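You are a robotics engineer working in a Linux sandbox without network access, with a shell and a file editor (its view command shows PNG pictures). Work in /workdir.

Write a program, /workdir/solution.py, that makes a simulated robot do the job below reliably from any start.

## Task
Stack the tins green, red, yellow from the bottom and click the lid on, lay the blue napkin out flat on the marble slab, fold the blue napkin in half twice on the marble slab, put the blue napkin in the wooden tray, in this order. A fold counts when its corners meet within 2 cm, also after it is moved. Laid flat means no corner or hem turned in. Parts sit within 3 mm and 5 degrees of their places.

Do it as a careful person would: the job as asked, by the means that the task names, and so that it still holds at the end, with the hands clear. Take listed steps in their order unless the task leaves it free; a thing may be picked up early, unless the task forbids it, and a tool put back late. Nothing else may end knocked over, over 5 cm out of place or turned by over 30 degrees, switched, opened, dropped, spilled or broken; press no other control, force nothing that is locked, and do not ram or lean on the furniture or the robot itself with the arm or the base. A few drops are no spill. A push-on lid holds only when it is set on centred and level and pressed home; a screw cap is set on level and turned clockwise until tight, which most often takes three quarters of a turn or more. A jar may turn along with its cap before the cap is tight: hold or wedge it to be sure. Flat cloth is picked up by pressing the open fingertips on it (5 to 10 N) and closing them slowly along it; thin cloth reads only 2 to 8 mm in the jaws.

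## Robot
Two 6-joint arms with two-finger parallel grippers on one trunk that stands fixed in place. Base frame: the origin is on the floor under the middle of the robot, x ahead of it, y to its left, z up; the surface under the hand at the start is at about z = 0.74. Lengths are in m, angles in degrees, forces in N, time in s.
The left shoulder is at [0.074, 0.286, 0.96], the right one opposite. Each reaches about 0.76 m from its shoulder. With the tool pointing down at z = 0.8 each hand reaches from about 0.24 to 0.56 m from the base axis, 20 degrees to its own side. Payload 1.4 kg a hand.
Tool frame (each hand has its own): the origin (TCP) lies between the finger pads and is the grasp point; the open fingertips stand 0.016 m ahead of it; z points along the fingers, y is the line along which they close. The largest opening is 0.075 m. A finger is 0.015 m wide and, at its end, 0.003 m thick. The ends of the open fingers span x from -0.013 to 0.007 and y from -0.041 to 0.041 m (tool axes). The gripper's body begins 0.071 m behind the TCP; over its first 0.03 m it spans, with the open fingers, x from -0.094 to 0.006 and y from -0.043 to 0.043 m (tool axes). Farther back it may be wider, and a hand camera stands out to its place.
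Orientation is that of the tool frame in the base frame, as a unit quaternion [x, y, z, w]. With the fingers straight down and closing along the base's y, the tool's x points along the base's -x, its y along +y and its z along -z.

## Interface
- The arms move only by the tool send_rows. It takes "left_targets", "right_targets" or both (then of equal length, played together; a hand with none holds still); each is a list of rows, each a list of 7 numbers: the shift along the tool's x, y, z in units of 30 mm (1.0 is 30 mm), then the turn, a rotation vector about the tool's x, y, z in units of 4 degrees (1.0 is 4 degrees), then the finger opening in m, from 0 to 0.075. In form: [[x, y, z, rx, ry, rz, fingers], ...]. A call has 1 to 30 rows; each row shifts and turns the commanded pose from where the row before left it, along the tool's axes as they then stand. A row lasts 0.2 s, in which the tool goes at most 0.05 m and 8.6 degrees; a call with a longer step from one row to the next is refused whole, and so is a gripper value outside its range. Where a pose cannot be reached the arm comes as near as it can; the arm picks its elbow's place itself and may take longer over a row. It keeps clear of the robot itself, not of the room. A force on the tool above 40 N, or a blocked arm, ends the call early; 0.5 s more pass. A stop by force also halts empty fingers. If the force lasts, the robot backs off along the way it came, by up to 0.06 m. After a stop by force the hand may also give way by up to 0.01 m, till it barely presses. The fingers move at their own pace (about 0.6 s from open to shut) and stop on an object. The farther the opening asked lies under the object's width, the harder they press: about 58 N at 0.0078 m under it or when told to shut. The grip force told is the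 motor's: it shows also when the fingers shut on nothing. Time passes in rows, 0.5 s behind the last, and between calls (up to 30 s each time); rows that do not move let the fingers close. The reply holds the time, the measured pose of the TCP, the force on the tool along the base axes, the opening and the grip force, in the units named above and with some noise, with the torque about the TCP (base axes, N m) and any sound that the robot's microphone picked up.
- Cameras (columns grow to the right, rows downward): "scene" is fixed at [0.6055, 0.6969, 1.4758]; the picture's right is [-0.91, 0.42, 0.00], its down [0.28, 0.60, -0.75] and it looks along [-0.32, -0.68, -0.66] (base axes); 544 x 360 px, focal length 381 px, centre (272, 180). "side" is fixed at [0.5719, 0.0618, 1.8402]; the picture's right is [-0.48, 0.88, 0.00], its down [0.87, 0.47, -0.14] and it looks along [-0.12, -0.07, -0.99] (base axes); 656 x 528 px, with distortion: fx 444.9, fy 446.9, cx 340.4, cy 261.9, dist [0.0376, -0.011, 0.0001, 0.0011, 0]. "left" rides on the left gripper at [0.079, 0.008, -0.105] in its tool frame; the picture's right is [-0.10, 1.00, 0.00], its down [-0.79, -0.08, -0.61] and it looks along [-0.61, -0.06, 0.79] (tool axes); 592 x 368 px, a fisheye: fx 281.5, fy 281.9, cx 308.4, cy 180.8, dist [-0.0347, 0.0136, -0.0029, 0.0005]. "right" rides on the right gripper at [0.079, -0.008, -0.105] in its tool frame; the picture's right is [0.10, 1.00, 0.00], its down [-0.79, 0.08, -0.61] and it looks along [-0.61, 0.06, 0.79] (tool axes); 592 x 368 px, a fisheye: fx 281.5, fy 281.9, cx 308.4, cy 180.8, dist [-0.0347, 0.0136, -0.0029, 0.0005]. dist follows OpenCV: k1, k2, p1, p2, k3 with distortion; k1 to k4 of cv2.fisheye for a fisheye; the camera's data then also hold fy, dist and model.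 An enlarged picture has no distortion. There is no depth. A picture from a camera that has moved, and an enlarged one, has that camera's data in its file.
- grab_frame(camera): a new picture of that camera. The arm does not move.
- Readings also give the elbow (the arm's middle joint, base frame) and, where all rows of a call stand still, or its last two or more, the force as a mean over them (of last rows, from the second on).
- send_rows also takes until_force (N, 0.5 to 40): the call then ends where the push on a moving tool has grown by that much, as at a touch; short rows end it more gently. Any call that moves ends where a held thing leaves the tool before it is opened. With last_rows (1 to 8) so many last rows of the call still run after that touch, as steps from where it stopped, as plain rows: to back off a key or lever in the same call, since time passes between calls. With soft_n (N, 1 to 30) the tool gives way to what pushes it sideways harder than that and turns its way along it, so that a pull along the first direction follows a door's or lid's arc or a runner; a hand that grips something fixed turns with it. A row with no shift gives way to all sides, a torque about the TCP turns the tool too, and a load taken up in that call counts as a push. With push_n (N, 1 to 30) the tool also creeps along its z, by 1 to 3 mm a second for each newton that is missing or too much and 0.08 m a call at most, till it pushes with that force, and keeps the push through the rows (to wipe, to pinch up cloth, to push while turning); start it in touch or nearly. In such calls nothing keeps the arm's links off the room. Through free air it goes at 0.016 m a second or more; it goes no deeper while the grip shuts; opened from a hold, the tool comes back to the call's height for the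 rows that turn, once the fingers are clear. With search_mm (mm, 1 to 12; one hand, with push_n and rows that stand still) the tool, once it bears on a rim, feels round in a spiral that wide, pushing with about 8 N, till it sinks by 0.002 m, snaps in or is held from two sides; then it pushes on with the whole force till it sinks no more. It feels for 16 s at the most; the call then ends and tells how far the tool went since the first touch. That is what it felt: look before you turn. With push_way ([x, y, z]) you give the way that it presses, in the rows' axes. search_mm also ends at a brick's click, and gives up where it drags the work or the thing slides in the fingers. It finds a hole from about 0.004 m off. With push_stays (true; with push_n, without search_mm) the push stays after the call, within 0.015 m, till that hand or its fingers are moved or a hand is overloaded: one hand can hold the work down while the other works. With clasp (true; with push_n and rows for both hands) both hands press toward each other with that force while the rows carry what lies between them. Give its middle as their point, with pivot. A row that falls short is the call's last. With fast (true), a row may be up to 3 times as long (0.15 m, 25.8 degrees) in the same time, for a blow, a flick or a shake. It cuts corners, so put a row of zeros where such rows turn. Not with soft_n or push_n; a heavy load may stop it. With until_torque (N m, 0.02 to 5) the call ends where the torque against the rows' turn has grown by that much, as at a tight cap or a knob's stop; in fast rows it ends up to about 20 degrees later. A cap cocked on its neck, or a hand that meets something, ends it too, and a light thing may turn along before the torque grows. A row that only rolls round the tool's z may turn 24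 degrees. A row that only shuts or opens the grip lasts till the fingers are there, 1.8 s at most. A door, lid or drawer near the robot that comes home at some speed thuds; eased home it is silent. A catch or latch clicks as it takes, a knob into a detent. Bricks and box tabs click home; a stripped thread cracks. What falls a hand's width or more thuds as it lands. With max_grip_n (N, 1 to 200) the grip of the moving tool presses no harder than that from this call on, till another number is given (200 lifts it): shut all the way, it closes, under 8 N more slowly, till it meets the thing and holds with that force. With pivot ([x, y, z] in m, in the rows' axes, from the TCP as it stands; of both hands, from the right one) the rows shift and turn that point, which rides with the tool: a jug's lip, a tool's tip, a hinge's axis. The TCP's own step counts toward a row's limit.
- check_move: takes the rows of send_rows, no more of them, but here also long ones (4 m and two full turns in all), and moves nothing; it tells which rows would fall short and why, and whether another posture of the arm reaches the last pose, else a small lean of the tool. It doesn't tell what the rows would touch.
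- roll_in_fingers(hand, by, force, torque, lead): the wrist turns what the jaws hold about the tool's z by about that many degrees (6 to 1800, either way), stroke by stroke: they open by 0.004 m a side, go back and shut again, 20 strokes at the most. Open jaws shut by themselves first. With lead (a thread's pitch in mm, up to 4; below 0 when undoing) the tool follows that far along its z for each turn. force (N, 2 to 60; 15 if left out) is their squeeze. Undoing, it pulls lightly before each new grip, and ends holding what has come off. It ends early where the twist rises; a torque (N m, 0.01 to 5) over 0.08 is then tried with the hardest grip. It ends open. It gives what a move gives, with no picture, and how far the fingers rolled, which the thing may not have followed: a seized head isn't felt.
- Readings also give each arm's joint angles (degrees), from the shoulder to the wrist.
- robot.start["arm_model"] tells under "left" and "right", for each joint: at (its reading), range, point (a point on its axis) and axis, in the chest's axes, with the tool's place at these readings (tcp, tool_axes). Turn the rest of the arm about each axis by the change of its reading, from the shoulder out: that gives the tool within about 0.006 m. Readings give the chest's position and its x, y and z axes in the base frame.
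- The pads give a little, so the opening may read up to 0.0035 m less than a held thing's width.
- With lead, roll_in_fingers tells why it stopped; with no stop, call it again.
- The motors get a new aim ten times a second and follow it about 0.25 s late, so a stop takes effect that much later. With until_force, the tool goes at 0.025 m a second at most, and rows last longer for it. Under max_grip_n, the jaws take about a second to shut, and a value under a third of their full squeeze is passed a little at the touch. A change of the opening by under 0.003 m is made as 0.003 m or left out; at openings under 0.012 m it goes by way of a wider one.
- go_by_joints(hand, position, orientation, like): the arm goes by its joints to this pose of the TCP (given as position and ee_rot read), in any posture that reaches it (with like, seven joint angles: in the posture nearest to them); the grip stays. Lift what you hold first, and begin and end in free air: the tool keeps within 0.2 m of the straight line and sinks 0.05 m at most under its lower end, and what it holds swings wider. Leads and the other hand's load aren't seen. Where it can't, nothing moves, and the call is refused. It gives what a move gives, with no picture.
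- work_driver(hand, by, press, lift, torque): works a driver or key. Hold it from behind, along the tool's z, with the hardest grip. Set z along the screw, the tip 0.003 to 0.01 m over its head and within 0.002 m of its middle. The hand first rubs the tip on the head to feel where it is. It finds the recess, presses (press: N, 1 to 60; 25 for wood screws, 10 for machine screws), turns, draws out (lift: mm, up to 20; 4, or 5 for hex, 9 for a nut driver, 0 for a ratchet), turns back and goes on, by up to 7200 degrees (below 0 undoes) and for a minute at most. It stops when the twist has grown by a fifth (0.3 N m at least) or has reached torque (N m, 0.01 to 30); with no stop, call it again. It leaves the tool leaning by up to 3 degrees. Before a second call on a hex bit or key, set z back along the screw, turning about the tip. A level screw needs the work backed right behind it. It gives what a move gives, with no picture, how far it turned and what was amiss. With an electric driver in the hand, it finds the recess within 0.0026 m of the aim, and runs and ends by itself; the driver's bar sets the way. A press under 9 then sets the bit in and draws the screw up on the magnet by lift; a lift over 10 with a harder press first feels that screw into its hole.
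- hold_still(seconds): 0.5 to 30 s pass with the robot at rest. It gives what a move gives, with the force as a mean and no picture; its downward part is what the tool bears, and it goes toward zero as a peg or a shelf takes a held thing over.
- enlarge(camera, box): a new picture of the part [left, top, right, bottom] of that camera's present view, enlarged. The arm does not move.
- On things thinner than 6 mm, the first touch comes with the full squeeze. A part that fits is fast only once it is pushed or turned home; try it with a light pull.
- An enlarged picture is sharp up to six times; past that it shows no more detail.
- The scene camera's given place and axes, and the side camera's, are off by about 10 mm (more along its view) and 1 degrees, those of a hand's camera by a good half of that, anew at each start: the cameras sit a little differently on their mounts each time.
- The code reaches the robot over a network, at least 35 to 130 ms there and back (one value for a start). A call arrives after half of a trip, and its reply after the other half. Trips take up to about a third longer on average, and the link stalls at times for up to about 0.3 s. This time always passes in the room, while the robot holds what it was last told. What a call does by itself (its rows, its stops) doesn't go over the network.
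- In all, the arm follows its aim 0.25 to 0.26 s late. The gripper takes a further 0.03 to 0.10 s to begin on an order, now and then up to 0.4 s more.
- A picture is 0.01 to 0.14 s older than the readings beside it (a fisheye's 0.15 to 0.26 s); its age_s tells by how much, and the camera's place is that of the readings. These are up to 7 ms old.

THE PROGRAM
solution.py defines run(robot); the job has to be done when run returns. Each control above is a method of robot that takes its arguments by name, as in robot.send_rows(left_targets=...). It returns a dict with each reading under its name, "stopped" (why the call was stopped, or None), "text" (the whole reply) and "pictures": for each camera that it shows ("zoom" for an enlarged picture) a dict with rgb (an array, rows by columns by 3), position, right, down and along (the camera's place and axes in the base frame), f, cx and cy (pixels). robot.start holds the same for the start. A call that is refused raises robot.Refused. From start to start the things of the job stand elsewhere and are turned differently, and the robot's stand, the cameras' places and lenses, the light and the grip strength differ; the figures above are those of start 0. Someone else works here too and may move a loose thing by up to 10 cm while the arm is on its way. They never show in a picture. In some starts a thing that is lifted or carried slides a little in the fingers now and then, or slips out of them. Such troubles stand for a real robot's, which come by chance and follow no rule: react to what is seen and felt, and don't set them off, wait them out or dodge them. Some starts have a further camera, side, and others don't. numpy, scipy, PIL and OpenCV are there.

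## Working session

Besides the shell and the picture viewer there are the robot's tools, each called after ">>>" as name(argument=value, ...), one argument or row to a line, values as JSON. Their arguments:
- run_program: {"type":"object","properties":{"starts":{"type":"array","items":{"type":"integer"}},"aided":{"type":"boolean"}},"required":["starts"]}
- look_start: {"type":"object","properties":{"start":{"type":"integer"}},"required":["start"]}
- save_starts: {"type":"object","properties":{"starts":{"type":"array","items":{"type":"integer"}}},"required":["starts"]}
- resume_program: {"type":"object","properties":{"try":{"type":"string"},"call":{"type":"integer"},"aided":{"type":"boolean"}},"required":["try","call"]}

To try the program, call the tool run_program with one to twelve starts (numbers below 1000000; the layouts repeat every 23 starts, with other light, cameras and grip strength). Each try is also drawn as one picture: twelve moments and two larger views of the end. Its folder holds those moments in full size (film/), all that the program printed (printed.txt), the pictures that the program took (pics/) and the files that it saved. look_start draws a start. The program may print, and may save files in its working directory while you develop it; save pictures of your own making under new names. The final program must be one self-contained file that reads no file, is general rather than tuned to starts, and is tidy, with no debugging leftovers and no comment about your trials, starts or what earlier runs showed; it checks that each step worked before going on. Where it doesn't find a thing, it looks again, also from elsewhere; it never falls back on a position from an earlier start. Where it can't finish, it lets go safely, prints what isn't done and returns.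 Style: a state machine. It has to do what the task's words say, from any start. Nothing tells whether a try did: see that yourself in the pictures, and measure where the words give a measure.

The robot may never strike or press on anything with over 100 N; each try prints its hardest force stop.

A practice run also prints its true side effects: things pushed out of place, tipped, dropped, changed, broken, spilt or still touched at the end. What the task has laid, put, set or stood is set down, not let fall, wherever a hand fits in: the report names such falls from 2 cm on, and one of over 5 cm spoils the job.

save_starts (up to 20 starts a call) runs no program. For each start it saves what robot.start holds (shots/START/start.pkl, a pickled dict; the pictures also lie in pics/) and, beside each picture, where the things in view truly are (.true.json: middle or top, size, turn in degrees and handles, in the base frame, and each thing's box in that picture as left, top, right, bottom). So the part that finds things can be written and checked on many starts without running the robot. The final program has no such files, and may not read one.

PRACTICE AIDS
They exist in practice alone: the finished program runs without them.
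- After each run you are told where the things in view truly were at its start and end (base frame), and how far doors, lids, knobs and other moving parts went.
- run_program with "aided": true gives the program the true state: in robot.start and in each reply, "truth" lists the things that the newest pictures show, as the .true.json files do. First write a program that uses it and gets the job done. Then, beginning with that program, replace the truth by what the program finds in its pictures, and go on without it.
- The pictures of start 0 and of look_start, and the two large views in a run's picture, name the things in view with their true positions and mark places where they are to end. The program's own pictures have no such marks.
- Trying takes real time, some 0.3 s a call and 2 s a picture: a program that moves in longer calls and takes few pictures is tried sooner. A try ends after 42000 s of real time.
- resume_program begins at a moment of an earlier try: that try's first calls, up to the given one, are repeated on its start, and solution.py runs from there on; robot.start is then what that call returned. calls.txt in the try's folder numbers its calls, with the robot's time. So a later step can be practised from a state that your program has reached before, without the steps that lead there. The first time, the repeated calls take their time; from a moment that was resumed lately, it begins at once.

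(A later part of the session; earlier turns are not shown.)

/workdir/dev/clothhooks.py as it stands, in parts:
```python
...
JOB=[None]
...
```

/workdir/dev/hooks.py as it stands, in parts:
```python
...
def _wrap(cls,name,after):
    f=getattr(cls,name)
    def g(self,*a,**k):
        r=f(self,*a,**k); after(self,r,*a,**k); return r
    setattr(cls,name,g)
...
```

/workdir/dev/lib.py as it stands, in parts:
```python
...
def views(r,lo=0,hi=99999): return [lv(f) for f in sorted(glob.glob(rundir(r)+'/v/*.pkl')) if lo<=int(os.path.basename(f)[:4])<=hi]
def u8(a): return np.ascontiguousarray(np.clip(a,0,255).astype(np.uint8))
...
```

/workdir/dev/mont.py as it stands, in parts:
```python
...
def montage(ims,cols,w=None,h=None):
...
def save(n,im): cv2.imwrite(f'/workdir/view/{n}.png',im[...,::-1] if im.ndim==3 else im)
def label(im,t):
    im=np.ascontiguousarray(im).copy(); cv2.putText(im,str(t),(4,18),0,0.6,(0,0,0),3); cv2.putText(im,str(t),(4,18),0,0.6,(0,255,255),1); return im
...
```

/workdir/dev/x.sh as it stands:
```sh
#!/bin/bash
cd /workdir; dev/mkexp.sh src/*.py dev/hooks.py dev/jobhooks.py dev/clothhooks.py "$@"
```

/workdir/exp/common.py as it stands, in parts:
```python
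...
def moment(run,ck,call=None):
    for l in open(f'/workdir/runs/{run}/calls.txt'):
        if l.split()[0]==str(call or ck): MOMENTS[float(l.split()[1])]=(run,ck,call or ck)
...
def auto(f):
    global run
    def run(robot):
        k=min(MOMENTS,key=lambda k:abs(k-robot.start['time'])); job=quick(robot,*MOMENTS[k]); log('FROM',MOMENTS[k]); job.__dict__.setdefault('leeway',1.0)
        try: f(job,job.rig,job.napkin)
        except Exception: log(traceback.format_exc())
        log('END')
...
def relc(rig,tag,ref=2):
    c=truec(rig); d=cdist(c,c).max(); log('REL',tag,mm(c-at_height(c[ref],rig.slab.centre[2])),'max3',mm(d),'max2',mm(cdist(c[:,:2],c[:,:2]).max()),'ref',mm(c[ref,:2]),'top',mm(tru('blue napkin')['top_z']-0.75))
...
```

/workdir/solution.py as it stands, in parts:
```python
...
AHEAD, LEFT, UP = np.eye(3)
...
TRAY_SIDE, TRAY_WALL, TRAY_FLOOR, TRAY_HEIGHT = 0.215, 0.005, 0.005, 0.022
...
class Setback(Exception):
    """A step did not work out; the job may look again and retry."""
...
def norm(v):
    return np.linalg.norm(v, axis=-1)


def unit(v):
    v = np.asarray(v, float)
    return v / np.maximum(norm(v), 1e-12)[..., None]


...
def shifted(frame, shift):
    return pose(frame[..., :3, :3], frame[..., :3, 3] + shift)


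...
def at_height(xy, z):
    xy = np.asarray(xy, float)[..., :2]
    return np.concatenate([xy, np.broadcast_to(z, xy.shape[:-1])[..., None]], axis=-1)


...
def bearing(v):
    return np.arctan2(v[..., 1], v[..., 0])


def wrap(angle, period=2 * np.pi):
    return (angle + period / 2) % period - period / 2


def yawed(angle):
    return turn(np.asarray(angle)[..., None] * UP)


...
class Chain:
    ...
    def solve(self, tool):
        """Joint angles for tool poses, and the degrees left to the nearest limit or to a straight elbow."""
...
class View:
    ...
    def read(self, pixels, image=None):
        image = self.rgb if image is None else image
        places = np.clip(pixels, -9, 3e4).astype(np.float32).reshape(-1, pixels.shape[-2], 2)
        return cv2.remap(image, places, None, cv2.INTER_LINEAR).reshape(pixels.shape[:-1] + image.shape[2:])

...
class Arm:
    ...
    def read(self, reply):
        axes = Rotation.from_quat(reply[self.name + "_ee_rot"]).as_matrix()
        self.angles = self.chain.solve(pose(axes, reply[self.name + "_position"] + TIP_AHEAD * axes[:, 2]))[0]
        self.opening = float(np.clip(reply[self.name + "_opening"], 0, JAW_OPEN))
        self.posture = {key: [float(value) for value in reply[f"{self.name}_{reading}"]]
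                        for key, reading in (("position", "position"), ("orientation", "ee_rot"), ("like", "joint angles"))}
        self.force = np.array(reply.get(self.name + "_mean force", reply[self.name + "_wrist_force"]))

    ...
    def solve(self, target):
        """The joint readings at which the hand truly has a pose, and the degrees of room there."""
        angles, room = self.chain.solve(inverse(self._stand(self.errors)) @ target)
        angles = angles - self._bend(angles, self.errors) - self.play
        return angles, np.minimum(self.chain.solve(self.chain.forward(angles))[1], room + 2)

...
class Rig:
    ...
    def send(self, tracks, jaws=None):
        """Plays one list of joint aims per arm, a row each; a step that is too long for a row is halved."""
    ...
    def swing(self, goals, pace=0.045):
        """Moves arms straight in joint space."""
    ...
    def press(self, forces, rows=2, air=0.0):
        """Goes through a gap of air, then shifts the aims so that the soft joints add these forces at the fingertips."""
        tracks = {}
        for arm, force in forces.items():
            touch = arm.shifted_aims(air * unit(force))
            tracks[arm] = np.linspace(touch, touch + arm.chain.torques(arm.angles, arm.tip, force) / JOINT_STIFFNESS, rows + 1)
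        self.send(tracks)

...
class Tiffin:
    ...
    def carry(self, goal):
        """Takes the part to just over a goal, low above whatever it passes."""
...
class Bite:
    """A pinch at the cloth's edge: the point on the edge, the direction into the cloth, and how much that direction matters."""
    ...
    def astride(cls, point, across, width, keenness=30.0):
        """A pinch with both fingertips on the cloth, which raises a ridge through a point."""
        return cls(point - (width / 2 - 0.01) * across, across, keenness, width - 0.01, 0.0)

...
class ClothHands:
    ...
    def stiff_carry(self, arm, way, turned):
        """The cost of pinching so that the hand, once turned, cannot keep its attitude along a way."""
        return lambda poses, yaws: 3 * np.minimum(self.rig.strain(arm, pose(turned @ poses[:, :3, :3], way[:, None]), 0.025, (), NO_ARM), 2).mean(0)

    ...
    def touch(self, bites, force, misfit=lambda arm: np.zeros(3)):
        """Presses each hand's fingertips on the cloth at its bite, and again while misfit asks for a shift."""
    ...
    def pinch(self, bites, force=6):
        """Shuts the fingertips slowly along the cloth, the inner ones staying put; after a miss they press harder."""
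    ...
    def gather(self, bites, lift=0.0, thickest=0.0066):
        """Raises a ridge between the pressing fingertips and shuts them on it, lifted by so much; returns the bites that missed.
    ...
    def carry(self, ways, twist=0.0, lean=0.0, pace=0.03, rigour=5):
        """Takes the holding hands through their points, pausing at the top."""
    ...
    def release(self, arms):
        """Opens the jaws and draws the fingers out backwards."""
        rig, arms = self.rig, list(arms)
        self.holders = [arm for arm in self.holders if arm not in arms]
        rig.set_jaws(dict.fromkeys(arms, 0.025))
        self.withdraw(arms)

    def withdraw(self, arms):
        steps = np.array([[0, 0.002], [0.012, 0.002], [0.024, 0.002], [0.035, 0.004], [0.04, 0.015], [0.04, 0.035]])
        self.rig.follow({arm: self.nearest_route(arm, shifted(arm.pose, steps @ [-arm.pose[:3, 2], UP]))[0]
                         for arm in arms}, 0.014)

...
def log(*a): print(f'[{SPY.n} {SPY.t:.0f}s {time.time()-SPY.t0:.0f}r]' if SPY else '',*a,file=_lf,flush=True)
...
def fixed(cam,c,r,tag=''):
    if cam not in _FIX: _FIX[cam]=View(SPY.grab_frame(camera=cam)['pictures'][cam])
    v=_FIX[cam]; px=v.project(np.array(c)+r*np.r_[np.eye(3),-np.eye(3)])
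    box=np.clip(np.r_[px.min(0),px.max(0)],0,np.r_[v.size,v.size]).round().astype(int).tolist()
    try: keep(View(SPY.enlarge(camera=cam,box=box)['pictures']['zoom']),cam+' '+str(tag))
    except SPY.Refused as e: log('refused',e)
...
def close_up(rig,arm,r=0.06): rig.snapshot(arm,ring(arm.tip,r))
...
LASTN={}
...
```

```bash
cd /workdir && cat dev/hooks.py dev/jobhooks.py | cut -c1-240; sed -n 150,470p src/c_rig.py | grep -n "def \|\"\"\"" | cut -c1-200
```

```text
# ================================================================ DEV HOOKS
import pickle, time, os, traceback, copy
np.set_printoptions(precision=4, suppress=True, linewidth=180)
_lf = open('log.txt', 'a') if '/runs/' in os.getcwd() else None
class Spy:
    def __init__(s, robot, n=0):
        s._r=robot; s.n=n; s.start=robot.start; s.Refused=robot.Refused; s.truth={}; s.t=robot.start.get('time',0); s.see(robot.start); s.t0=time.time(); print(time.strftime('%H:%M:%S'),file=_lf)
    def see(s,r):
        for t in r.get('truth') or []: s.truth[t['name']]=t
        s.t=r.get('time',s.t); s.last=r
    def __getattr__(s, name):
        f=getattr(s._r,name)
        def call(**k):
            s.n+=1
            t1=time.time()
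            try: r=f(**k)
            except s.Refused as e: log('  REFUSED',name,e); raise
            s.see(r); BUSY[name]+=time.time()-t1
            extra=[l for l in r['text'].splitlines() if not l.startswith(('time','left_','right_','chest','taken','stops so far')) and 'f, cx' not in l and 'joints allow' not in l]
            if extra or r['stopped']: log('  REPLY',name,r['stopped'],extra,r.get('left_joint angles'),r.get('right_joint angles'))
            return r
        return call
SPY=None; SHOTS=[]; BUSY=collections.Counter()
def log(*a): print(f'[{SPY.n} {SPY.t:.0f}s {time.time()-SPY.t0:.0f}r]' if SPY else '',*a,file=_lf,flush=True)
def keep(view,tag='',**k):
    v=copy.copy(view); v.rgb=view.rgb.clip(0,255).astype(np.uint8)
    os.makedirs('v',exist_ok=True); pickle.dump(dict(view=v.__dict__,tag=tag,n=SPY.n,truth=copy.deepcopy(SPY.truth),**k),open(f'v/{SPY.n:04d}.pkl','wb'))
def _wrap(cls,name,after):
    f=getattr(cls,name)
    def g(self,*a,**k):
        r=f(self,*a,**k); after(self,r,*a,**k); return r
    setattr(cls,name,g)
_keep=lambda rig,v,arm,*a,**k: keep(v,arm.name,hand=arm.pose,opening=arm.opening,slab=rig.slab.__dict__)
_wrap(Rig,'snapshot',_keep); _wrap(Rig,'look',_keep)
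_FIX={}
def fixed(cam,c,r,tag=''):
    if cam not in _FIX: _FIX[cam]=View(SPY.grab_frame(camera=cam)['pictures'][cam])
    v=_FIX[cam]; px=v.project(np.array(c)+r*np.r_[np.eye(3),-np.eye(3)])
    box=np.clip(np.r_[px.min(0),px.max(0)],0,np.r_[v.size,v.size]).round().astype(int).tolist()
    try: keep(View(SPY.enlarge(camera=cam,box=box)['pictures']['zoom']),cam+' '+str(tag))
    except SPY.Refused as e: log('refused',e)
def tru(n): return [t for k,t in SPY.truth.items() if n in k][0]
def rel(a,b):
    try: return ((np.array(tru(a)['centre'])-tru(b)['centre'])*1e3).round(1),tru(a)['tilt']
    except Exception: return ''
def _cg(t,v): h=t.held; log('  grip',t.load,(t.grip[:3,3]*1e3).round(1),'tilt',np.degrees(h[:2,2]).round(1),'open',t.carrier.opening)
_wrap(Tiffin,'check_grip',_cg)
_wrap(Tiffin,'plan',lambda t,r,n:log('PLAN',n,r[0].name,r[2]))
_wrap(Tiffin,'aim_at_stack',lambda t,r:log('  aimed',rel(t.load,t.stack[-1]),((t.held[:3,3]-t.places[t.stack[-1]])*1e3).round(1)))
_wrap(Tiffin,'refind',lambda t,r,a,n:log('  refind',n,r[:3,3],np.degrees(r[:2,2]).round(1)))
Job.report=lambda j,e:log('SETBACK',j.state,repr(e),[f.name for f in traceback.extract_tb(e.__traceback__) if f.name!='g'][1:])
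def checkpoint(job):
    r=job.rig.robot; job.rig.robot=None; os.makedirs('ck',exist_ok=True)
    class P(pickle.Pickler):
        def persistent_id(s,o): return o.__name__ if isinstance(o,type) and globals().get(o.__name__) is o and o.__module__==Job.__module__ else None
    with open(f'ck/{SPY.n:04d}.pkl','wb') as f: P(f).dump((job,SPY.truth))
    job.rig.robot=r
def restore(robot,run,n):
    global SPY
    class U(pickle.Unpickler):
        def persistent_load(s,name): return globals()[name]
    job,truth=U(open(f'/workdir/runs/{run}/ck/{n:04d}.pkl','rb')).load()
    SPY=job.rig.robot=Spy(robot,n); SPY.truth={**truth,**SPY.truth}
    return job
_wrap(Job,'step',lambda j,r:(log('STATE ->',j.state,'cpu',round(time.process_time()),{k[:4]:round(v) for k,v in BUSY.items()}),checkpoint(j)))
RESUME=None
def main(job): job.run()
def run(robot):
    global SPY
    if RESUME: job=restore(robot,*RESUME)
    else: SPY=Spy(robot); job=Job(SPY)
    try: main(job)
    except Exception: log(traceback.format_exc())
    log('END')
13:    def strain(self, arm, targets, opening, ignore=(), other_balls=None):
14:        """A cost for poses: small in easy reach, infinite out of reach or too close to something."""
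21:    def cheapest_route(arm, options, costs, start):
22:        """Picks one pose from each row of options so that costs and joint travel are least; returns poses and cost."""
35:    def note(self, reply):
41:    def wait(self, seconds=0.5):
44:    def send(self, tracks, jaws=None):
45:        """Plays one list of joint aims per arm, a row each; a step that is too long for a row is halved."""
64:    def relax(self, arm):
65:        """Aims an arm at where it is, so that the aim from which rows count is known again."""
70:    def swing(self, goals, pace=0.045):
71:        """Moves arms straight in joint space."""
81:    def follow(self, routes, pace=0.03):
82:        """Moves hands together along straight lines through lists of poses; pace is in metres a row."""
95:    def go(self, arm, target, pace=0.03):
98:    def travel(self, arm, target, opening=JAW_OPEN):
99:        """Takes an empty hand to a pose, by a detour if something is in the way."""
116:    def settle(self, targets, within=0.001, tries=8):
117:        """Nudges the aims until the joints' friction and sag no longer keep the hands off their poses."""
128:    def press(self, forces, rows=2, air=0.0):
129:        """Goes through a gap of air, then shifts the aims so that the soft joints add these forces at the fingertips."""
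136:    def set_jaws(self, openings):
139:    def rest_pose(self, arm):
143:    def rest(self, arm):
149:    def sight(self, arm, poses, points):
150:        """Which points the camera would see, past its open fingers and the other arm, from hand poses."""
163:    def lookouts(self, arm, middle, heights, count=6000):
164:        """Reachable, clear hand poses around a point, and their joint angles."""
174:    def go_look(self, arm, points, steepness=1.0, away_from=None):
175:        """Takes an open hand to where its camera sees the points at about that sine of slope, and returns the view."""
190:    def snapshot(self, arm, points):
191:        """An enlarged picture from a hand's camera that takes in the points, with the robot masked out."""
208:    def register(self, arm, view, spread, doubts):
209:        """Corrects a view's pose, and the arm's play with it, by the slab's edges; returns those edges."""
210:        def camera(play):
220:    def look(self, arm, points):
228:    def locate_slab(self):
229:        """Finds the slab roughly, from the hands' present places or else from others."""
242:    def measure_fingertips(self, arm):
243:        """Holds the open fingers in front of the slab and returns the rays to their tips."""
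258:    def sight_slab(self, arm, count=10):
259:        """Views the slab from postures that differ much; returns joint angles, view and edge rays for each."""
282:    def calibrate(self):
283:        """Fits both arms' errors and the slab's place to views of the slab and of the fingertips."""
291:        def unpack(values):
296:        def cameras(arm, errors):
299:        def misfit(values):
```

```bash
cd /workdir && for r in 222_start53 223_start53 219_start53; do echo == $r; grep -E "STATE|REL|RESULT|drawn|END|SPREAD" runs/$r/log.txt | cut -c1-200 | tail -8; done; grep -m1 -H "STATE -> put_away" runs/*/log.txt 2>/dev/null| sed 's/log.txt:\[//; s/runs.//' | awk '{print $2,$3,$1}' | sort -n | head -30 | tr '\n' ';'; sed -n 183,290p src/c_rig.py
```

```text
== 222_start53
[683 1078s 529r] STATE -> line_up
[684 1078s 530r] SPREAD fold_twice [5, 22, 25, 24, 28, 8] [[473, 201, 2], [471, 196, 2], [463, 209, 20], [463, 217, 18]] top 22
[697 1107s 650r]   drawn [('right', 41.5, [-17, -20, 62], 'yaw 42 z [ 0.49  0.43 -0.75]')]
[707 1119s 694r]   drawn [('right', 1.5, [7, 5, 18], 'yaw 64 z [ 0.3   0.59 -0.75]')]
[714 1137s 781r] STATE -> stretch
[721 1151s 828r]   drawn [('left', 1.8, [12, -13, 0], 'yaw -127 z [ 0.03 -0.03 -1.  ]')]
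[731 1177s 900r] STATE -> lay_flat
[731 1177s 900r] END
== 223_start53
[660 1044s 58r]   drawn [('left', 2.0, [21, -11, 2], 'yaw -109 z [ 0.06 -0.04 -1.  ]')]
[684 1075s 132r]   RESULT fold_twice 30.0
[684 1075s 132r] STATE -> draw_out
[684 1075s 132r] SPREAD f2 [5, 25, 16, 21, 13, 12] [[470, 162, 2], [469, 158, 4], [459, 142, 13], [458, 154, 10]] top 18
[697 1097s 184r] SPREAD pat [5, 24, 19, 19, 15, 11] [[467, 157, 2], [466, 153, 4], [457, 137, 10], [453, 147, 9]] top 18
[697 1097s 184r] END
== 219_start53
[736 1155s 291r]   RESULT line_up None
[736 1155s 291r] STATE -> put_away
[737 1155s 291r] SPREAD line_up [3, 22, 14, 20, 12, 9] [[466, 274, 1], [464, 276, 1], [447, 277, 12], [455, 279, 9]] top 20
[746 1168s 328r]   drawn [('left', 2.2, [5, -16, 4], 'yaw 4 z [ 0.41 -0.11 -0.91]')]
[758 1186s 389r]   RESULT put_away 12.0
[762 1195s 396r] STATE -> finish
[763 1195s 397r] SPREAD put_away [3, 22, 18, 20, 16, 8] [[465, 518, -4], [463, 520, -4], [446, 520, 6], [451, 526, 4]] top 14
[763 1195s 397r] END
479s 180r] 088_start15/347;490s 185r] 086_start15/353;494s 218r] 140_start15/351;505s 255r] 099_start15/364;517s 1168r] 054_start15/363;554s 367r] 076_start15/390;601s 452r] 039_start7/410;602s 508r] 152_start15/410;627s 562r] 065_start15/443;658s 773r] 035_start17/473;669s 166r] 196_start15/459;684s 1641r] 111_start21/453;705s 1443r] 054_start16/489;737s 496r] 048_start7/462;747s 1518r] 225_start127/556;750s 1422r] 224_start102/559;756s 1725r] 054_start14/508;781s 1707r] 051_start12/480;837s 1594r] 051_start3/520;843s 1706r] 226_start142/634;867s 1556r] 224_start105/653;876s 1463r] 226_start139/661;878s 1537r] 225_start135/700;897s 1842r] 051_start18/590;949s 1562r] 226_start158/679;958s 2292r] 111_start41/624;1057s 1953r] 226_start140/808;1060s 1832r] 224_start110/726;1104s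 529r] 217_start53/699;1137s 2208r] 153_start15/633;
    def note(self, reply):
        for arm in self.arms:
            arm.read(reply)
        self.time = reply["time"]
        self.sounds += " ".join(line for line in reply["text"].splitlines() if line.startswith("heard"))

    def wait(self, seconds=0.5):
        self.note(self.robot.hold_still(seconds=seconds))

    def send(self, tracks, jaws=None):
        """Plays one list of joint aims per arm, a row each; a step that is too long for a row is halved."""
        tracks = {arm: np.array([arm.aim, *track]) for arm, track in tracks.items()}
        rows = {arm: arm.rows(track, (jaws or {}).get(arm, arm.jaw)) for arm, track in tracks.items()}
        too_long = np.any([(norm(steps[:, :3]) > 1.63) | (norm(steps[:, 3:6]) > 2.1) for steps in rows.values()], axis=0)
        if too_long.any():
            long = np.flatnonzero(too_long)
            return self.send({arm: np.insert(track[1:], long, (track[long] + track[long + 1]) / 2, 0) for arm, track in tracks.items()},
                             {arm: np.repeat(steps[:, 6], 1 + too_long) for arm, steps in rows.items()})
        for first in range(0, len(too_long), 30):
            reply = self.robot.send_rows(**{arm.name + "_targets": rows[arm][first:first + 30].tolist() for arm in rows})
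            self.note(reply)
            for arm, track in tracks.items():
                arm.aim, arm.jaw = track[:first + 31][-1], rows[arm][:first + 30][-1, 6]
            if reply["stopped"] or "out of reach" in reply["text"]:
                for arm in tracks:
                    self.relax(arm)
            if reply["stopped"]:
                raise Setback(reply["stopped"])

    def relax(self, arm):
        """Aims an arm at where it is, so that the aim from which rows count is known again."""
        arm.aim = arm.angles
        with contextlib.suppress(self.robot.Refused):
            self.note(self.robot.go_by_joints(hand=arm.name, **arm.posture))

    def swing(self, goals, pace=0.045):
        """Moves arms straight in joint space."""
        count = 1
        while True:
            tracks = {arm: np.linspace(arm.aim, goal, count + 1) for arm, goal in goals.items()}
            steps = [gap(arm.chain.forward(track[:-1]), arm.chain.forward(track[1:])) for arm, track in tracks.items()]
            excess = max(max(way.max() / pace, angle.max() / 8) for way, angle in steps)
            if excess <= 1:
                return self.send({arm: track[1:] for arm, track in tracks.items()})
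            count = int(np.ceil(count * excess))

    def follow(self, routes, pace=0.03):
        """Moves hands together along straight lines through lists of poses; pace is in metres a row."""
        routes = {arm: np.array([arm.true_pose(arm.aim), *route]) for arm, route in routes.items()}
        needs = [np.maximum(way / pace, angle / 7) for way, angle in (gap(r[:-1], r[1:]) for r in routes.values())]
        counts = np.maximum(np.ceil(np.max(needs, axis=0)), 1).astype(int)
        tracks = {}
        for arm, route in routes.items():
            poses = np.concatenate([blend(a, b, np.arange(1, n + 1) / n) for a, b, n in zip(route, route[1:], counts)])
            angles, room = arm.solve(poses)
            if room.min() < -12:
                raise Setback(f"the {arm.name} arm cannot follow its way")
            tracks[arm] = np.clip(angles, *arm.chain.limits.T)
        self.send(tracks)

    def go(self, arm, target, pace=0.03):
        self.follow({arm: [target]}, pace)

    def travel(self, arm, target, opening=JAW_OPEN):
        """Takes an empty hand to a pose, by a detour if something is in the way."""
        self.relax(arm)
        goal, widest = arm.solve(target)[0], max(opening, arm.opening)
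        arm.jaw = opening
        need = min(0.025, self.clearance(arm, np.array([arm.angles, goal]), widest).min() - 0.003)
        if self.clearance(arm, np.linspace(arm.angles, goal, 25), widest).min() < need:
            middle = (arm.angles + goal) / 2
            vias = middle + self.random.normal(size=(200, 6)) * np.linspace(0.1, 0.6, 200)[:, None]
            vias, room = arm.chain.solve(arm.chain.forward(vias))
            vias = vias[room > 3]
            ways = np.concatenate([np.linspace(arm.angles, vias, 14), np.linspace(vias, goal, 14)])
            clear = self.clearance(arm, ways, widest).min(0)
            if clear.max() < min(need, 0.003):
                raise Setback(f"no free way for the {arm.name} arm")
            self.swing({arm: vias[np.argmax(np.minimum(clear, need) - 0.002 * norm(vias - middle))]})
        self.swing({arm: goal})

    def settle(self, targets, within=0.001, tries=8):
        """Nudges the aims until the joints' friction and sag no longer keep the hands off their poses."""
        for _ in range(tries):
            aims = {}
            for arm, target in targets.items():
                way, angle = gap(arm.pose, target)
                if way > within or angle > 1.0:
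                    aims[arm] = arm.aim + np.clip(arm.solve(target)[0] - arm.angles, -0.03, 0.03)
            if not aims:
                break
            self.swing(aims)

    def press(self, forces, rows=2, air=0.0):
        """Goes through a gap of air, then shifts the aims so that the soft joints add these forces at the fingertips."""
        tracks = {}
        for arm, force in forces.items():
            touch = arm.shifted_aims(air * unit(force))
            tracks[arm] = np.linspace(touch, touch + arm.chain.torques(arm.angles, arm.tip, force) / JOINT_STIFFNESS, rows + 1)
        self.send(tracks)

    def set_jaws(self, openings):
        self.send({arm: [arm.aim] for arm in openings}, openings)

    def rest_pose(self, arm):
        side = np.sign(arm.chain.foot[1])
        return hand_pose(at_height(arm.chain.foot + 0.27 * heading(0.7 * side), 1.03), 0.7 * side, 0.4)
```

```bash
cd /workdir && grep -E "STATE|REL|RESULT|END|SPREAD" runs/099_start15/log.txt | cut -c1-160 | tail -8; grep -E "STATE|REL|RESULT|END|SPREAD" runs/196_start15/log.txt | cut -c1-160 | tail -8; grep -E "STATE|REL|RESULT|END|SPREAD" runs/140_start15/log.txt | cut -c1-160 | tail -8; ls runs/099_start15/ck runs/196_start15/ck runs/140_start15/ck;  ls runs/226_start139; grep -E "STATE -> (line_up|put_away)|REL" runs/224_start102/log.txt | head -4 | cut -c1-200
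```

```text
[324 446s 126r] SPREAD fold_once [16, 5] [[550, 444, 11], [545, 455, 1], [563, 144, 1], [558, 143, 1]] top 15
[341 476s 200r] SPREAD released [27, 11, 10, 31, 31, 7] [[564, 141, 9], [552, 153, 30], [563, 149, 1], [558, 144, 1]] top 33
[352 487s 240r] SPREAD smoothed [19, 8, 8, 16, 15, 7] [[567, 143, 1], [555, 146, 15], [562, 149, 1], [559, 143, 1]] top 32
[364 505s 255r] STATE -> put_away
[365 505s 256r] SPREAD fold_twice [19, 8, 8, 16, 15, 7] [[567, 143, 1], [555, 146, 15], [562, 149, 1], [559, 143, 1]] top 32
[375 521s 296r] STATE -> find_napkin
[376 521s 296r] SPREAD put_away [19, 6, 6, 17, 17, 6] [[567, 146, 1], [556, 151, 16], [564, 151, 1], [561, 146, 1]] top 32
[376 521s 296r] END
[443 642s 121r] SPREAD fold_twice [4, 10, 9, 8, 7, 8] [[476, 192, 1], [474, 188, 1], [479, 182, 1], [475, 185, 7]] top 18
[459 669s 166r]   RESULT line_up None
[459 669s 166r] STATE -> put_away
[460 669s 167r] SPREAD line_up [5, 11, 10, 9, 7, 6] [[405, 279, 1], [401, 282, 1], [394, 277, 1], [396, 280, 6]] top 16
[473 693s 228r]   RESULT put_away None
[476 696s 230r] STATE -> finish
[477 696s 230r] SPREAD put_away [4, 10, 12, 6, 8, 7] [[399, 523, -4], [395, 525, -4], [389, 524, -3], [391, 529, 2]] top 11
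[477 696s 230r] END
[342 481s 204r] SPREAD released [7, 11, 7, 7, 7, 5] [[447, 132, 6], [453, 130, 8], [457, 130, 2], [452, 132, 1]] top 32
[348 488s 212r]   RESULT fold_twice 14
[351 494s 218r] STATE -> put_away
[352 494s 218r] SPREAD fold_twice [7, 11, 7, 7, 7, 5] [[447, 132, 6], [453, 130, 8], [457, 130, 2], [452, 132, 1]] top 32
[365 521s 313r]   RESULT put_away None
[371 527s 320r] STATE -> finish
[372 527s 320r] SPREAD put_away [6, 20, 17, 15, 12, 5] [[512, 534, 2], [513, 528, 3], [523, 518, -3], [518, 519, -4]] top 27
[372 527s 320r] END
calls.txt
ck
film
film.png
log.txt
n
pics
printed.txt
rec.pkl
solution.py
v
[544 727s 1368r] STATE -> line_up
[559 750s 1422r] STATE -> put_away
[1358 2107s 4042r] STATE -> line_up
[1373 2130s 4127r] STATE -> put_awayls: cannot access 'runs/099_start15/ck': No such file or directory
ls: cannot access 'runs/196_start15/ck': No such file or directory
ls: cannot access 'runs/140_start15/ck': No such file or directory
```

```bash
cd /workdir && ls runs/226_start139/ck | tr '\n' ' ' && cat > exp/pa.py <<'EOF'
def snap(n,arm,tag):
    fixed('scene',arm.tip-0.05*LEFT,0.1,tag); relc(n.rig,tag,LASTN.get('ref',2))
def drag(n,kind,depth,dip,force,width=0.04,tray=True,spread=True,film=True):
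    rig,hands=n.rig,n.hands
    arm,corners,onward=rig.left,n.folded,n.trayward
    edge=corners[2:].mean(0); spoke=edge-corners.mean(0); out=unit(spoke); twist=wrap(bearing(onward)-bearing(spoke))
    if kind=='edge': bite=Bite(edge,-out,20.0,depth,np.radians(dip)); back=0.008+(depth-0.022)/2
    if kind=='astride': bite=Bite.astride(edge-(depth+width/2)*out,-out,width); bite.dip=np.radians(dip); back=depth+width/2
    if kind=='across': bite=Bite.astride(edge-depth*out,np.cross(UP,out),width); back=depth
    if tray:
        end=at_height(rig.tray.centre+(norm(spoke)-back)*onward,rig.table+TRAY_FLOOR+0.01)
        way=end+np.array([[-0.26,0.025],[-0.2,0.045],[-0.14,0.055],[-0.09,0.05],[-0.045,0.035],[0,0]])@[onward,UP]
        way=way[(way-edge)@onward>=min((end-edge)@onward,0)]
    else:
        way=edge-back*out+np.array([[0.035,0.04],[0.06,0.045],[0.085,0.03],[0.11,0.01]])@[onward,UP]
    bite.later=hands.stiff_carry(arm,way,yawed(twist))
    log('VARIANT',kind,depth,dip,force,width,spread)
    if kind=='edge': hands.pinch({arm:bite},force)
    else:
        hands.touch({arm:bite},force)
        if hands.gather({arm:bite},0,0.02): raise Setback('miss')
    if film: snap(n,arm,'pinched'); close_up(rig,arm)
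    hands.carry({arm:[arm.tip+0.02*UP+0.01*onward,*way]},twist,0.0,0.015,100)
    if film: snap(n,arm,'carried'); close_up(rig,arm)
    if kind!='edge' and spread:
        rig.press({arm:-4*UP},2,0.006); hands.holders=[]
        rig.send({arm:[arm.aim]*5},{arm:np.linspace(0.3,1,5)*width}); 
        rig.swing({arm:arm.solve(shifted(arm.pose,0.002*UP))[0]},0.015); hands.withdraw([arm])
    else: hands.release([arm])
    n.spine=onward
    snap(n,arm,'released')
    if film: close_up(rig,arm,0.12)
    return way[-1]-(0.077-back)*onward
EOF
cat > exp/k.py <<'EOF'
moment('226_start139',661)
def f(job,rig,n):
    LASTN['ref']=0; relc(rig,'before',0); drag(n,*V)
auto(f)
EOF
echo "V=('astride',0.008,0,9,0.04)" > exp/var.py; dev/x.sh exp/common.py exp/pa.py exp/k.py exp/var.py; python3 -c "import ast;ast.parse(open('solution.py').read())"
```

```text
0095.pkl 0119.pkl 0177.pkl 0222.pkl 0229.pkl 0241.pkl 0261.pkl 0273.pkl 0303.pkl 0351.pkl 0357.pkl 0381.pkl 0399.pkl 0426.pkl 0457.pkl 0485.pkl 0535.pkl 0561.pkl 0578.pkl 0595.pkl 0645.pkl 0661.pkl 0687.pkl 0736.pkl 0740.pkl 0751.pkl 0769.pkl 0822.pkl 0841.pkl 0863.pkl 0886.pkl 0912.pkl 0938.pkl 0956.pkl 0986.pkl 1012.pkl 1036.pkl 1058.pkl 1108.pkl 1128.pkl 1146.pkl 1163.pkl 1218.pkl 1246.pkl 1270.pkl 1273.pkl 
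```

>>> resume_program(
  try="226_start139",
  call=661,
  aided=true,
)

```text
start 139: the program ran to its end; ended at 911 s after 25 calls; force stops 0; side effects: none; picture: runs/227_start139/film.png
truly, at the start (base frame, m): green tiffin tin middle [0.3, 0.24, 0.763], turned -172.0 degrees; red tiffin tin middle [0.258, -0.249, 0.763], turned -91.0 degrees; yellow tiffin tin middle [0.304, 0.374, 0.763], turned -49.0 degrees; tiffin lid middle [0.275, -0.375, 0.754], turned -51.0 degrees; blue napkin middle [0.548, -0.281, 0.763], its own corners [[0.548, -0.266, 0.741], [0.613, -0.341, 0.743], [0.574, -0.261, 0.79], [0.461, -0.209, 0.741]], 17% lying open; marble slab top [0.41, -0.01, 0.75], turned -90.0 degrees; lunch tray top [0.501, 0.319, 0.745], turned -91.0 degrees; wooden tray middle [0.501, 0.319, 0.751], turned -91.0 degrees
truly, at the end (base frame, m): green tiffin tin middle [0.3, 0.24, 0.763], turned -172.0 degrees; red tiffin tin middle [0.3, 0.241, 0.803], turned -95.0 degrees; yellow tiffin tin middle [0.301, 0.241, 0.843], turned -51.0 degrees; tiffin lid middle [0.301, 0.241, 0.874], turned 109.0 degrees; blue napkin middle [0.492, 0.288, 0.751], its own corners [[0.424, 0.212, 0.773], [0.467, 0.242, 0.749], [0.421, 0.22, 0.773], [0.425, 0.214, 0.771]], 25% lying open; marble slab top [0.41, -0.01, 0.75], turned -90.0 degrees; lunch tray top [0.501, 0.319, 0.745], turned -91.0 degrees; wooden tray middle [0.501, 0.319, 0.751], turned -91.0 degrees
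```

```bash
cd /workdir && cut -c1-220 runs/$(ls runs | tail -1)/log.txt | tail -20; cat dev/v.py
```

```text
04:09:26
[663 878s 1r] FROM ('226_start139', 661, 661)
[663 878s 1r] REL before [[0, 0, 1], [-10, 20, 8], [-6, 8, 10], [0, 6, 2]] max3 23 max2 22 ref [423, -27] top 18
[663 878s 1r] VARIANT astride 0.008 0 9 0.04 True
[670 894s 55r]   shut [3.8]
[670 894s 55r]   drawn [('left', 3.8, [-1, 4, 2], 'yaw 1 z [-0.01  0.01 -1.  ]')]
[672 894s 57r] REL pinched [[0, 0, 1], [44, 19, 9], [-5, 7, 10], [1, 6, 2]] max3 50 max2 50 ref [421, -26] top 26
[677 902s 89r] REL carried [[0, 0, 21], [45, 41, 1], [-2, 10, 24], [2, 5, 19]] max3 64 max2 61 ref [422, 206] top 28
[684 910s 112r] REL released [[0, 0, 23], [43, 30, -1], [-3, 8, 23], [1, 2, 21]] max3 58 max2 52 ref [423, 213] top 23
[686 911s 113r] END
#!/usr/bin/env python3
# v.py run lo hi [cols size tagfilter]
from lib import *
a=sys.argv[1:]
os.system("rm -f /workdir/view/v.png"); vs=views(a[0],int(a[1]),int(a[2])); cols=int(a[3]) if len(a)>3 else 4; sz=int(a[4]) if len(a)>4 else 400
if len(a)>5: vs=[d for d in vs if any(t in d['tag'] for t in a[5].split(','))]
vs=list({d['n']:d for d in vs}.values())[-16:]; print(len(vs)); save('v',montage([label(u8(d['v'].rgb),f"{d['n']} {d['tag']}") for d in vs],cols,sz,sz))
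```

```bash
cd /workdir/dev && python3 v.py 227_start139 0 9999 3 480
```

```text
6
```

View /workdir/view/v.png

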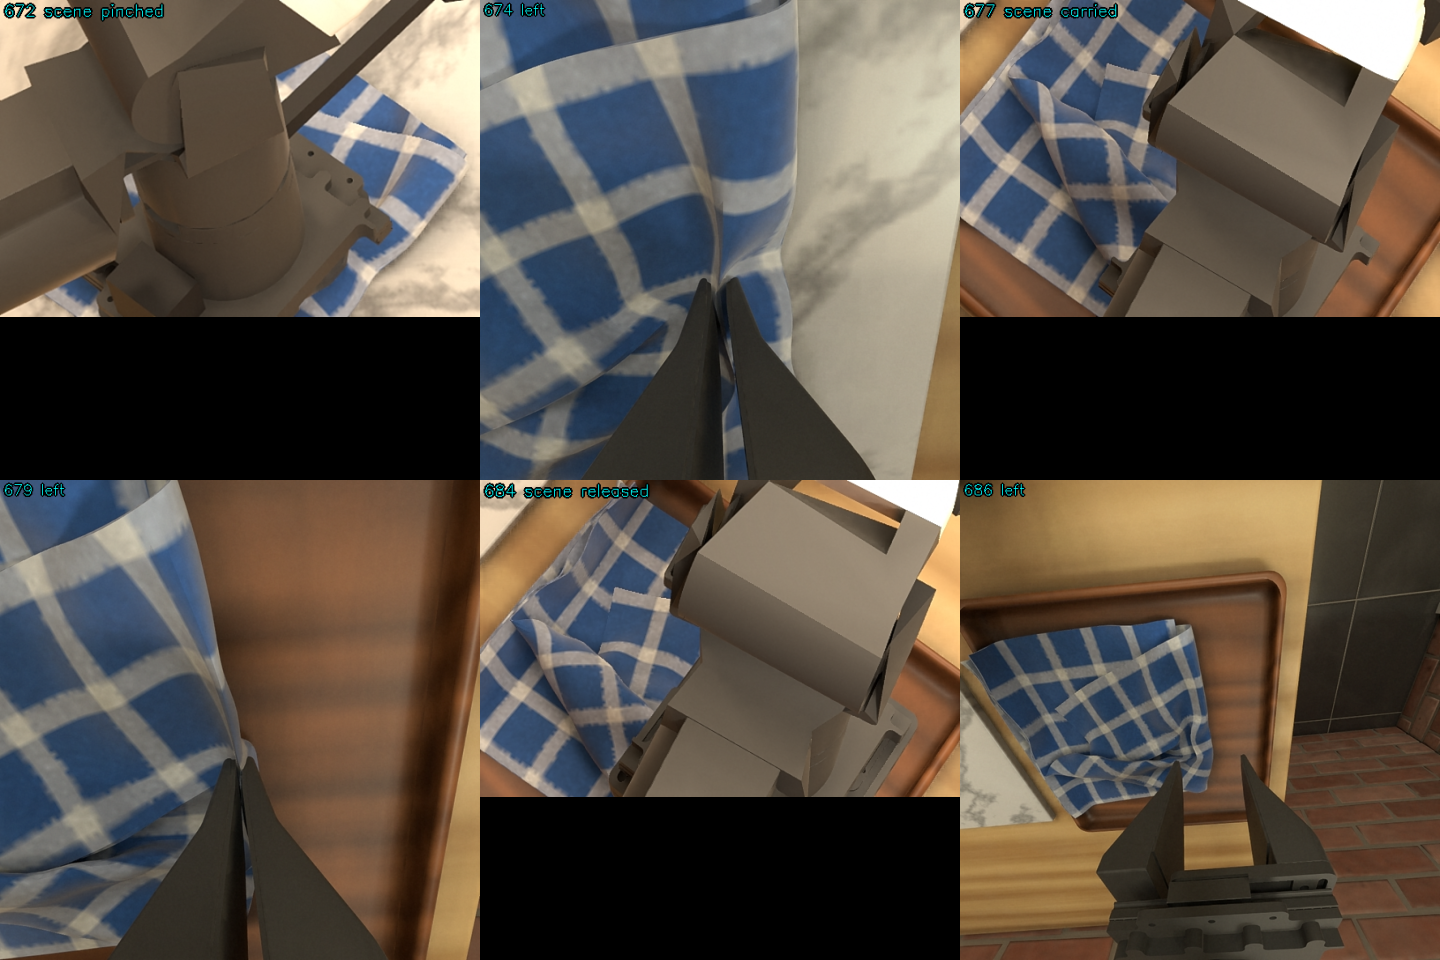

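```bash
cd /workdir && python3 - <<'EOF'
s=open('exp/pa.py').read()
s=s.replace("fixed('scene',arm.tip-0.05*LEFT,0.1,tag); relc","close_up(n.rig,arm,0.08); relc").replace("; close_up(rig,arm)\n","\n").replace("    if film: close_up(rig,arm,0.12)\n","")
s+="_wrap(ClothHands,'touch',lambda h,r,b,*a:LASTN.get('film') and snap(JOB[0].napkin,list(b)[0],'touched'))\n"
open('exp/pa.py','w').write(s)
EOF
grep -n "JOB" dev/*hooks.py | cut -c1-200
cat > exp/k.py <<'EOF'
moment('226_start139',661)
def f(job,rig,n):
    JOB[:]=[job]; LASTN['ref']=0; LASTN['film']=1; relc(rig,'before',0); drag(n,*V)
auto(f)
EOF
cat > dev/var.sh <<'EOF'
#!/bin/bash
cd /workdir; grep -E "VARIANT|REL|drawn|Error|Setback|NOTE" runs/$(ls runs | tail -1)/log.txt | cut -c1-170
[ -n "$1" ] && echo "V=$1" > exp/var.py && dev/x.sh exp/common.py exp/pa.py exp/k.py exp/var.py
EOF
chmod +x dev/var.sh; dev/var.sh "('edge',0.022,2,7)" >/dev/null
```

```text
dev/clothhooks.py:3:    job.__dict__.setdefault('layings',1); job.__dict__.setdefault('draws',0); job.__dict__.setdefault('pulls',0); job.__dict__.setdefault('remedies',0); job.napkin.__dict__.pop('la
dev/clothhooks.py:66:    if 'blue napkin' in SPY.truth: t=truec(JOB[0].rig); d=t-corner; d=d[norm(d)<0.07]; e=mm(d[np.argsort(-d[:,2])]@np.r_[legs,[UP]].T)
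dev/clothhooks.py:67:    log('  swatch',mm(r),mm(legs@(f-corner)),round(float(sc),2),'gap',mm(c.gaps(corner[None])[0]),'true',e); rec('mismatch',JOB[0].rig,corner=corner,legs=legs,pale=pale,found=f,es
dev/clothhooks.py:69:JOB=[None]
dev/clothhooks.py:71:def _st(j): JOB[0]=j; _step(j)
```

>>> resume_program(
  try="226_start139",
  call=661,
  aided=true,
)

```text
start 139: the program ran to its end; ended at 906 s after 22 calls; force stops 0; side effects: none; picture: runs/228_start139/film.png
truly, at the start (base frame, m): green tiffin tin middle [0.3, 0.24, 0.763], turned -172.0 degrees; red tiffin tin middle [0.258, -0.249, 0.763], turned -91.0 degrees; yellow tiffin tin middle [0.304, 0.374, 0.763], turned -49.0 degrees; tiffin lid middle [0.275, -0.375, 0.754], turned -51.0 degrees; blue napkin middle [0.548, -0.281, 0.763], its own corners [[0.548, -0.266, 0.741], [0.613, -0.341, 0.743], [0.574, -0.261, 0.79], [0.461, -0.209, 0.741]], 17% lying open; marble slab top [0.41, -0.01, 0.75], turned -90.0 degrees; lunch tray top [0.501, 0.319, 0.745], turned -91.0 degrees; wooden tray middle [0.501, 0.319, 0.751], turned -91.0 degrees
truly, at the end (base frame, m): green tiffin tin middle [0.3, 0.24, 0.763], turned -172.0 degrees; red tiffin tin middle [0.3, 0.241, 0.803], turned -95.0 degrees; yellow tiffin tin middle [0.301, 0.241, 0.843], turned -51.0 degrees; tiffin lid middle [0.301, 0.241, 0.874], turned 109.0 degrees; blue napkin middle [0.494, 0.315, 0.748], its own corners [[0.43, 0.228, 0.746], [0.419, 0.259, 0.752], [0.425, 0.235, 0.754], [0.43, 0.233, 0.747]], 27% lying open; marble slab top [0.41, -0.01, 0.75], turned -90.0 degrees; lunch tray top [0.501, 0.319, 0.745], turned -91.0 degrees; wooden tray middle [0.501, 0.319, 0.751], turned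 -91.0 degrees
```

```bash
cd /workdir && dev/var.sh "('across',0.007,0,9,0.028)"
```

```text
[663 878s 1r] REL before [[0, 0, 1], [-10, 20, 8], [-6, 8, 10], [0, 6, 2]] max3 23 max2 22 ref [423, -27] top 18
[663 878s 1r] VARIANT edge 0.022 2 7 0.04 True
[671 888s 21r] REL touched [[0, 0, 1], [-10, 20, 8], [-6, 8, 10], [0, 6, 2]] max3 23 max2 22 ref [423, -27] top 19
[673 892s 38r]   drawn [('left', 2.2, [1, -16, 1], 'yaw 1 z [ 0.   -0.04 -1.  ]')]
[675 893s 47r] REL pinched [[0, 0, 1], [-9, 27, 9], [-6, 8, 10], [0, 6, 2]] max3 30 max2 28 ref [422, -36] top 21
[679 901s 81r] REL carried [[0, 0, -4], [-10, 32, 3], [-5, 7, 4], [0, 6, -3]] max3 34 max2 34 ref [429, 228] top 19
[683 905s 88r] REL released [[0, 0, -4], [-11, 31, 2], [-5, 7, 4], [0, 5, -3]] max3 33 max2 33 ref [429, 229] top 14
```

>>> resume_program(
  try="226_start139",
  call=661,
  aided=true,
)

```text
start 139: the program ran to its end; ended at 905 s after 23 calls; force stops 0; side effects: none; picture: runs/229_start139/film.png
truly, at the start (base frame, m): green tiffin tin middle [0.3, 0.24, 0.763], turned -172.0 degrees; red tiffin tin middle [0.258, -0.249, 0.763], turned -91.0 degrees; yellow tiffin tin middle [0.304, 0.374, 0.763], turned -49.0 degrees; tiffin lid middle [0.275, -0.375, 0.754], turned -51.0 degrees; blue napkin middle [0.548, -0.281, 0.763], its own corners [[0.548, -0.266, 0.741], [0.613, -0.341, 0.743], [0.574, -0.261, 0.79], [0.461, -0.209, 0.741]], 17% lying open; marble slab top [0.41, -0.01, 0.75], turned -90.0 degrees; lunch tray top [0.501, 0.319, 0.745], turned -91.0 degrees; wooden tray middle [0.501, 0.319, 0.751], turned -91.0 degrees
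truly, at the end (base frame, m): green tiffin tin middle [0.3, 0.24, 0.763], turned -172.0 degrees; red tiffin tin middle [0.3, 0.241, 0.803], turned -95.0 degrees; yellow tiffin tin middle [0.301, 0.241, 0.843], turned -51.0 degrees; tiffin lid middle [0.301, 0.241, 0.874], turned 109.0 degrees; blue napkin middle [0.484, 0.327, 0.749], its own corners [[0.41, 0.252, 0.746], [0.399, 0.29, 0.756], [0.407, 0.254, 0.755], [0.411, 0.253, 0.747]], 25% lying open; marble slab top [0.41, -0.01, 0.75], turned -90.0 degrees; lunch tray top [0.501, 0.319, 0.745], turned -91.0 degrees; wooden tray middle [0.501, 0.319, 0.751], turned -91.0 degrees
```

```bash
cd /workdir && dev/var.sh "('edge',0.012,10,6)"
```

```text
[663 878s 1r] REL before [[0, 0, 1], [-10, 20, 8], [-6, 8, 10], [0, 6, 2]] max3 23 max2 22 ref [423, -27] top 18
[663 878s 1r] VARIANT across 0.007 0 9 0.028 True
[670 885s 23r] REL touched [[0, 0, 1], [-15, 29, 9], [-6, 8, 10], [0, 6, 2]] max3 34 max2 33 ref [423, -24] top 13
[672 888s 41r]   drawn [('left', 1.6, [2, 3, 1], 'yaw -89 z [ 0.    0.01 -1.  ]')]
[674 889s 49r] REL pinched [[0, 0, 1], [-11, 34, 6], [-5, 6, 10], [1, 4, 2]] max3 36 max2 36 ref [410, -4] top 37
[678 897s 88r] REL carried [[0, 0, -4], [-11, 37, 3], [-4, 3, 4], [2, 1, -3]] max3 39 max2 39 ref [409, 256] top 25
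[684 905s 122r] REL released [[0, 0, -4], [-11, 38, 6], [-3, 2, 5], [1, 1, -3]] max3 41 max2 40 ref [409, 253] top 16
```

>>> resume_program(
  try="226_start139",
  call=661,
  aided=true,
)

```text
start 139: the program ran to its end; ended at 905 s after 22 calls; force stops 0; side effects: none; picture: runs/230_start139/film.png
truly, at the start (base frame, m): green tiffin tin middle [0.3, 0.24, 0.763], turned -172.0 degrees; red tiffin tin middle [0.258, -0.249, 0.763], turned -91.0 degrees; yellow tiffin tin middle [0.304, 0.374, 0.763], turned -49.0 degrees; tiffin lid middle [0.275, -0.375, 0.754], turned -51.0 degrees; blue napkin middle [0.548, -0.281, 0.763], its own corners [[0.548, -0.266, 0.741], [0.613, -0.341, 0.743], [0.574, -0.261, 0.79], [0.461, -0.209, 0.741]], 17% lying open; marble slab top [0.41, -0.01, 0.75], turned -90.0 degrees; lunch tray top [0.501, 0.319, 0.745], turned -91.0 degrees; wooden tray middle [0.501, 0.319, 0.751], turned -91.0 degrees
truly, at the end (base frame, m): green tiffin tin middle [0.3, 0.24, 0.763], turned -172.0 degrees; red tiffin tin middle [0.3, 0.241, 0.803], turned -95.0 degrees; yellow tiffin tin middle [0.301, 0.241, 0.843], turned -51.0 degrees; tiffin lid middle [0.301, 0.241, 0.874], turned 109.0 degrees; blue napkin middle [0.514, 0.317, 0.75], its own corners [[0.465, 0.22, 0.746], [0.449, 0.249, 0.753], [0.46, 0.224, 0.754], [0.464, 0.225, 0.747]], 25% lying open; marble slab top [0.41, -0.01, 0.75], turned -90.0 degrees; lunch tray top [0.501, 0.319, 0.745], turned -91.0 degrees; wooden tray middle [0.501, 0.319, 0.751], turned -91.0 degrees
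```

```bash
cd /workdir && dev/var.sh; cd dev; cat > vv.py <<'EOF'
from lib import *
ims=[]
for r in sys.argv[2:]:
    ims+=[label(u8(d['v'].rgb),f"{r[:3]} {d['n']}") for d in views(r,0,9999)]
c=int(sys.argv[1]); save('v',montage(ims,c,1500//c,1500//c))
EOF
python3 vv.py 4 228_start139 229_start139 230_start139
```

```text
[663 878s 1r] REL before [[0, 0, 1], [-10, 20, 8], [-6, 8, 10], [0, 6, 2]] max3 23 max2 22 ref [423, -27] top 18
[663 878s 1r] VARIANT edge 0.012 10 6 0.04 True
[671 888s 15r] REL touched [[0, 0, 1], [-10, 21, 8], [-6, 8, 10], [0, 6, 2]] max3 24 max2 23 ref [422, -24] top 18
[673 891s 25r]   drawn [('left', 1.6, [-2, -14, 1], 'yaw 0 z [-0.02 -0.18 -0.98]')]
[675 892s 30r] REL pinched [[0, 0, 1], [-8, 28, 9], [-5, 7, 10], [0, 6, 2]] max3 30 max2 29 ref [421, -23] top 34
[679 901s 60r] REL carried [[0, 0, -4], [-16, 31, 4], [-5, 5, 3], [-1, 6, -3]] max3 36 max2 35 ref [464, 220] top 37
[683 905s 68r] REL released [[0, 0, -4], [-16, 29, 3], [-5, 4, 4], [-1, 5, -3]] max3 34 max2 33 ref [464, 221] top 23
```

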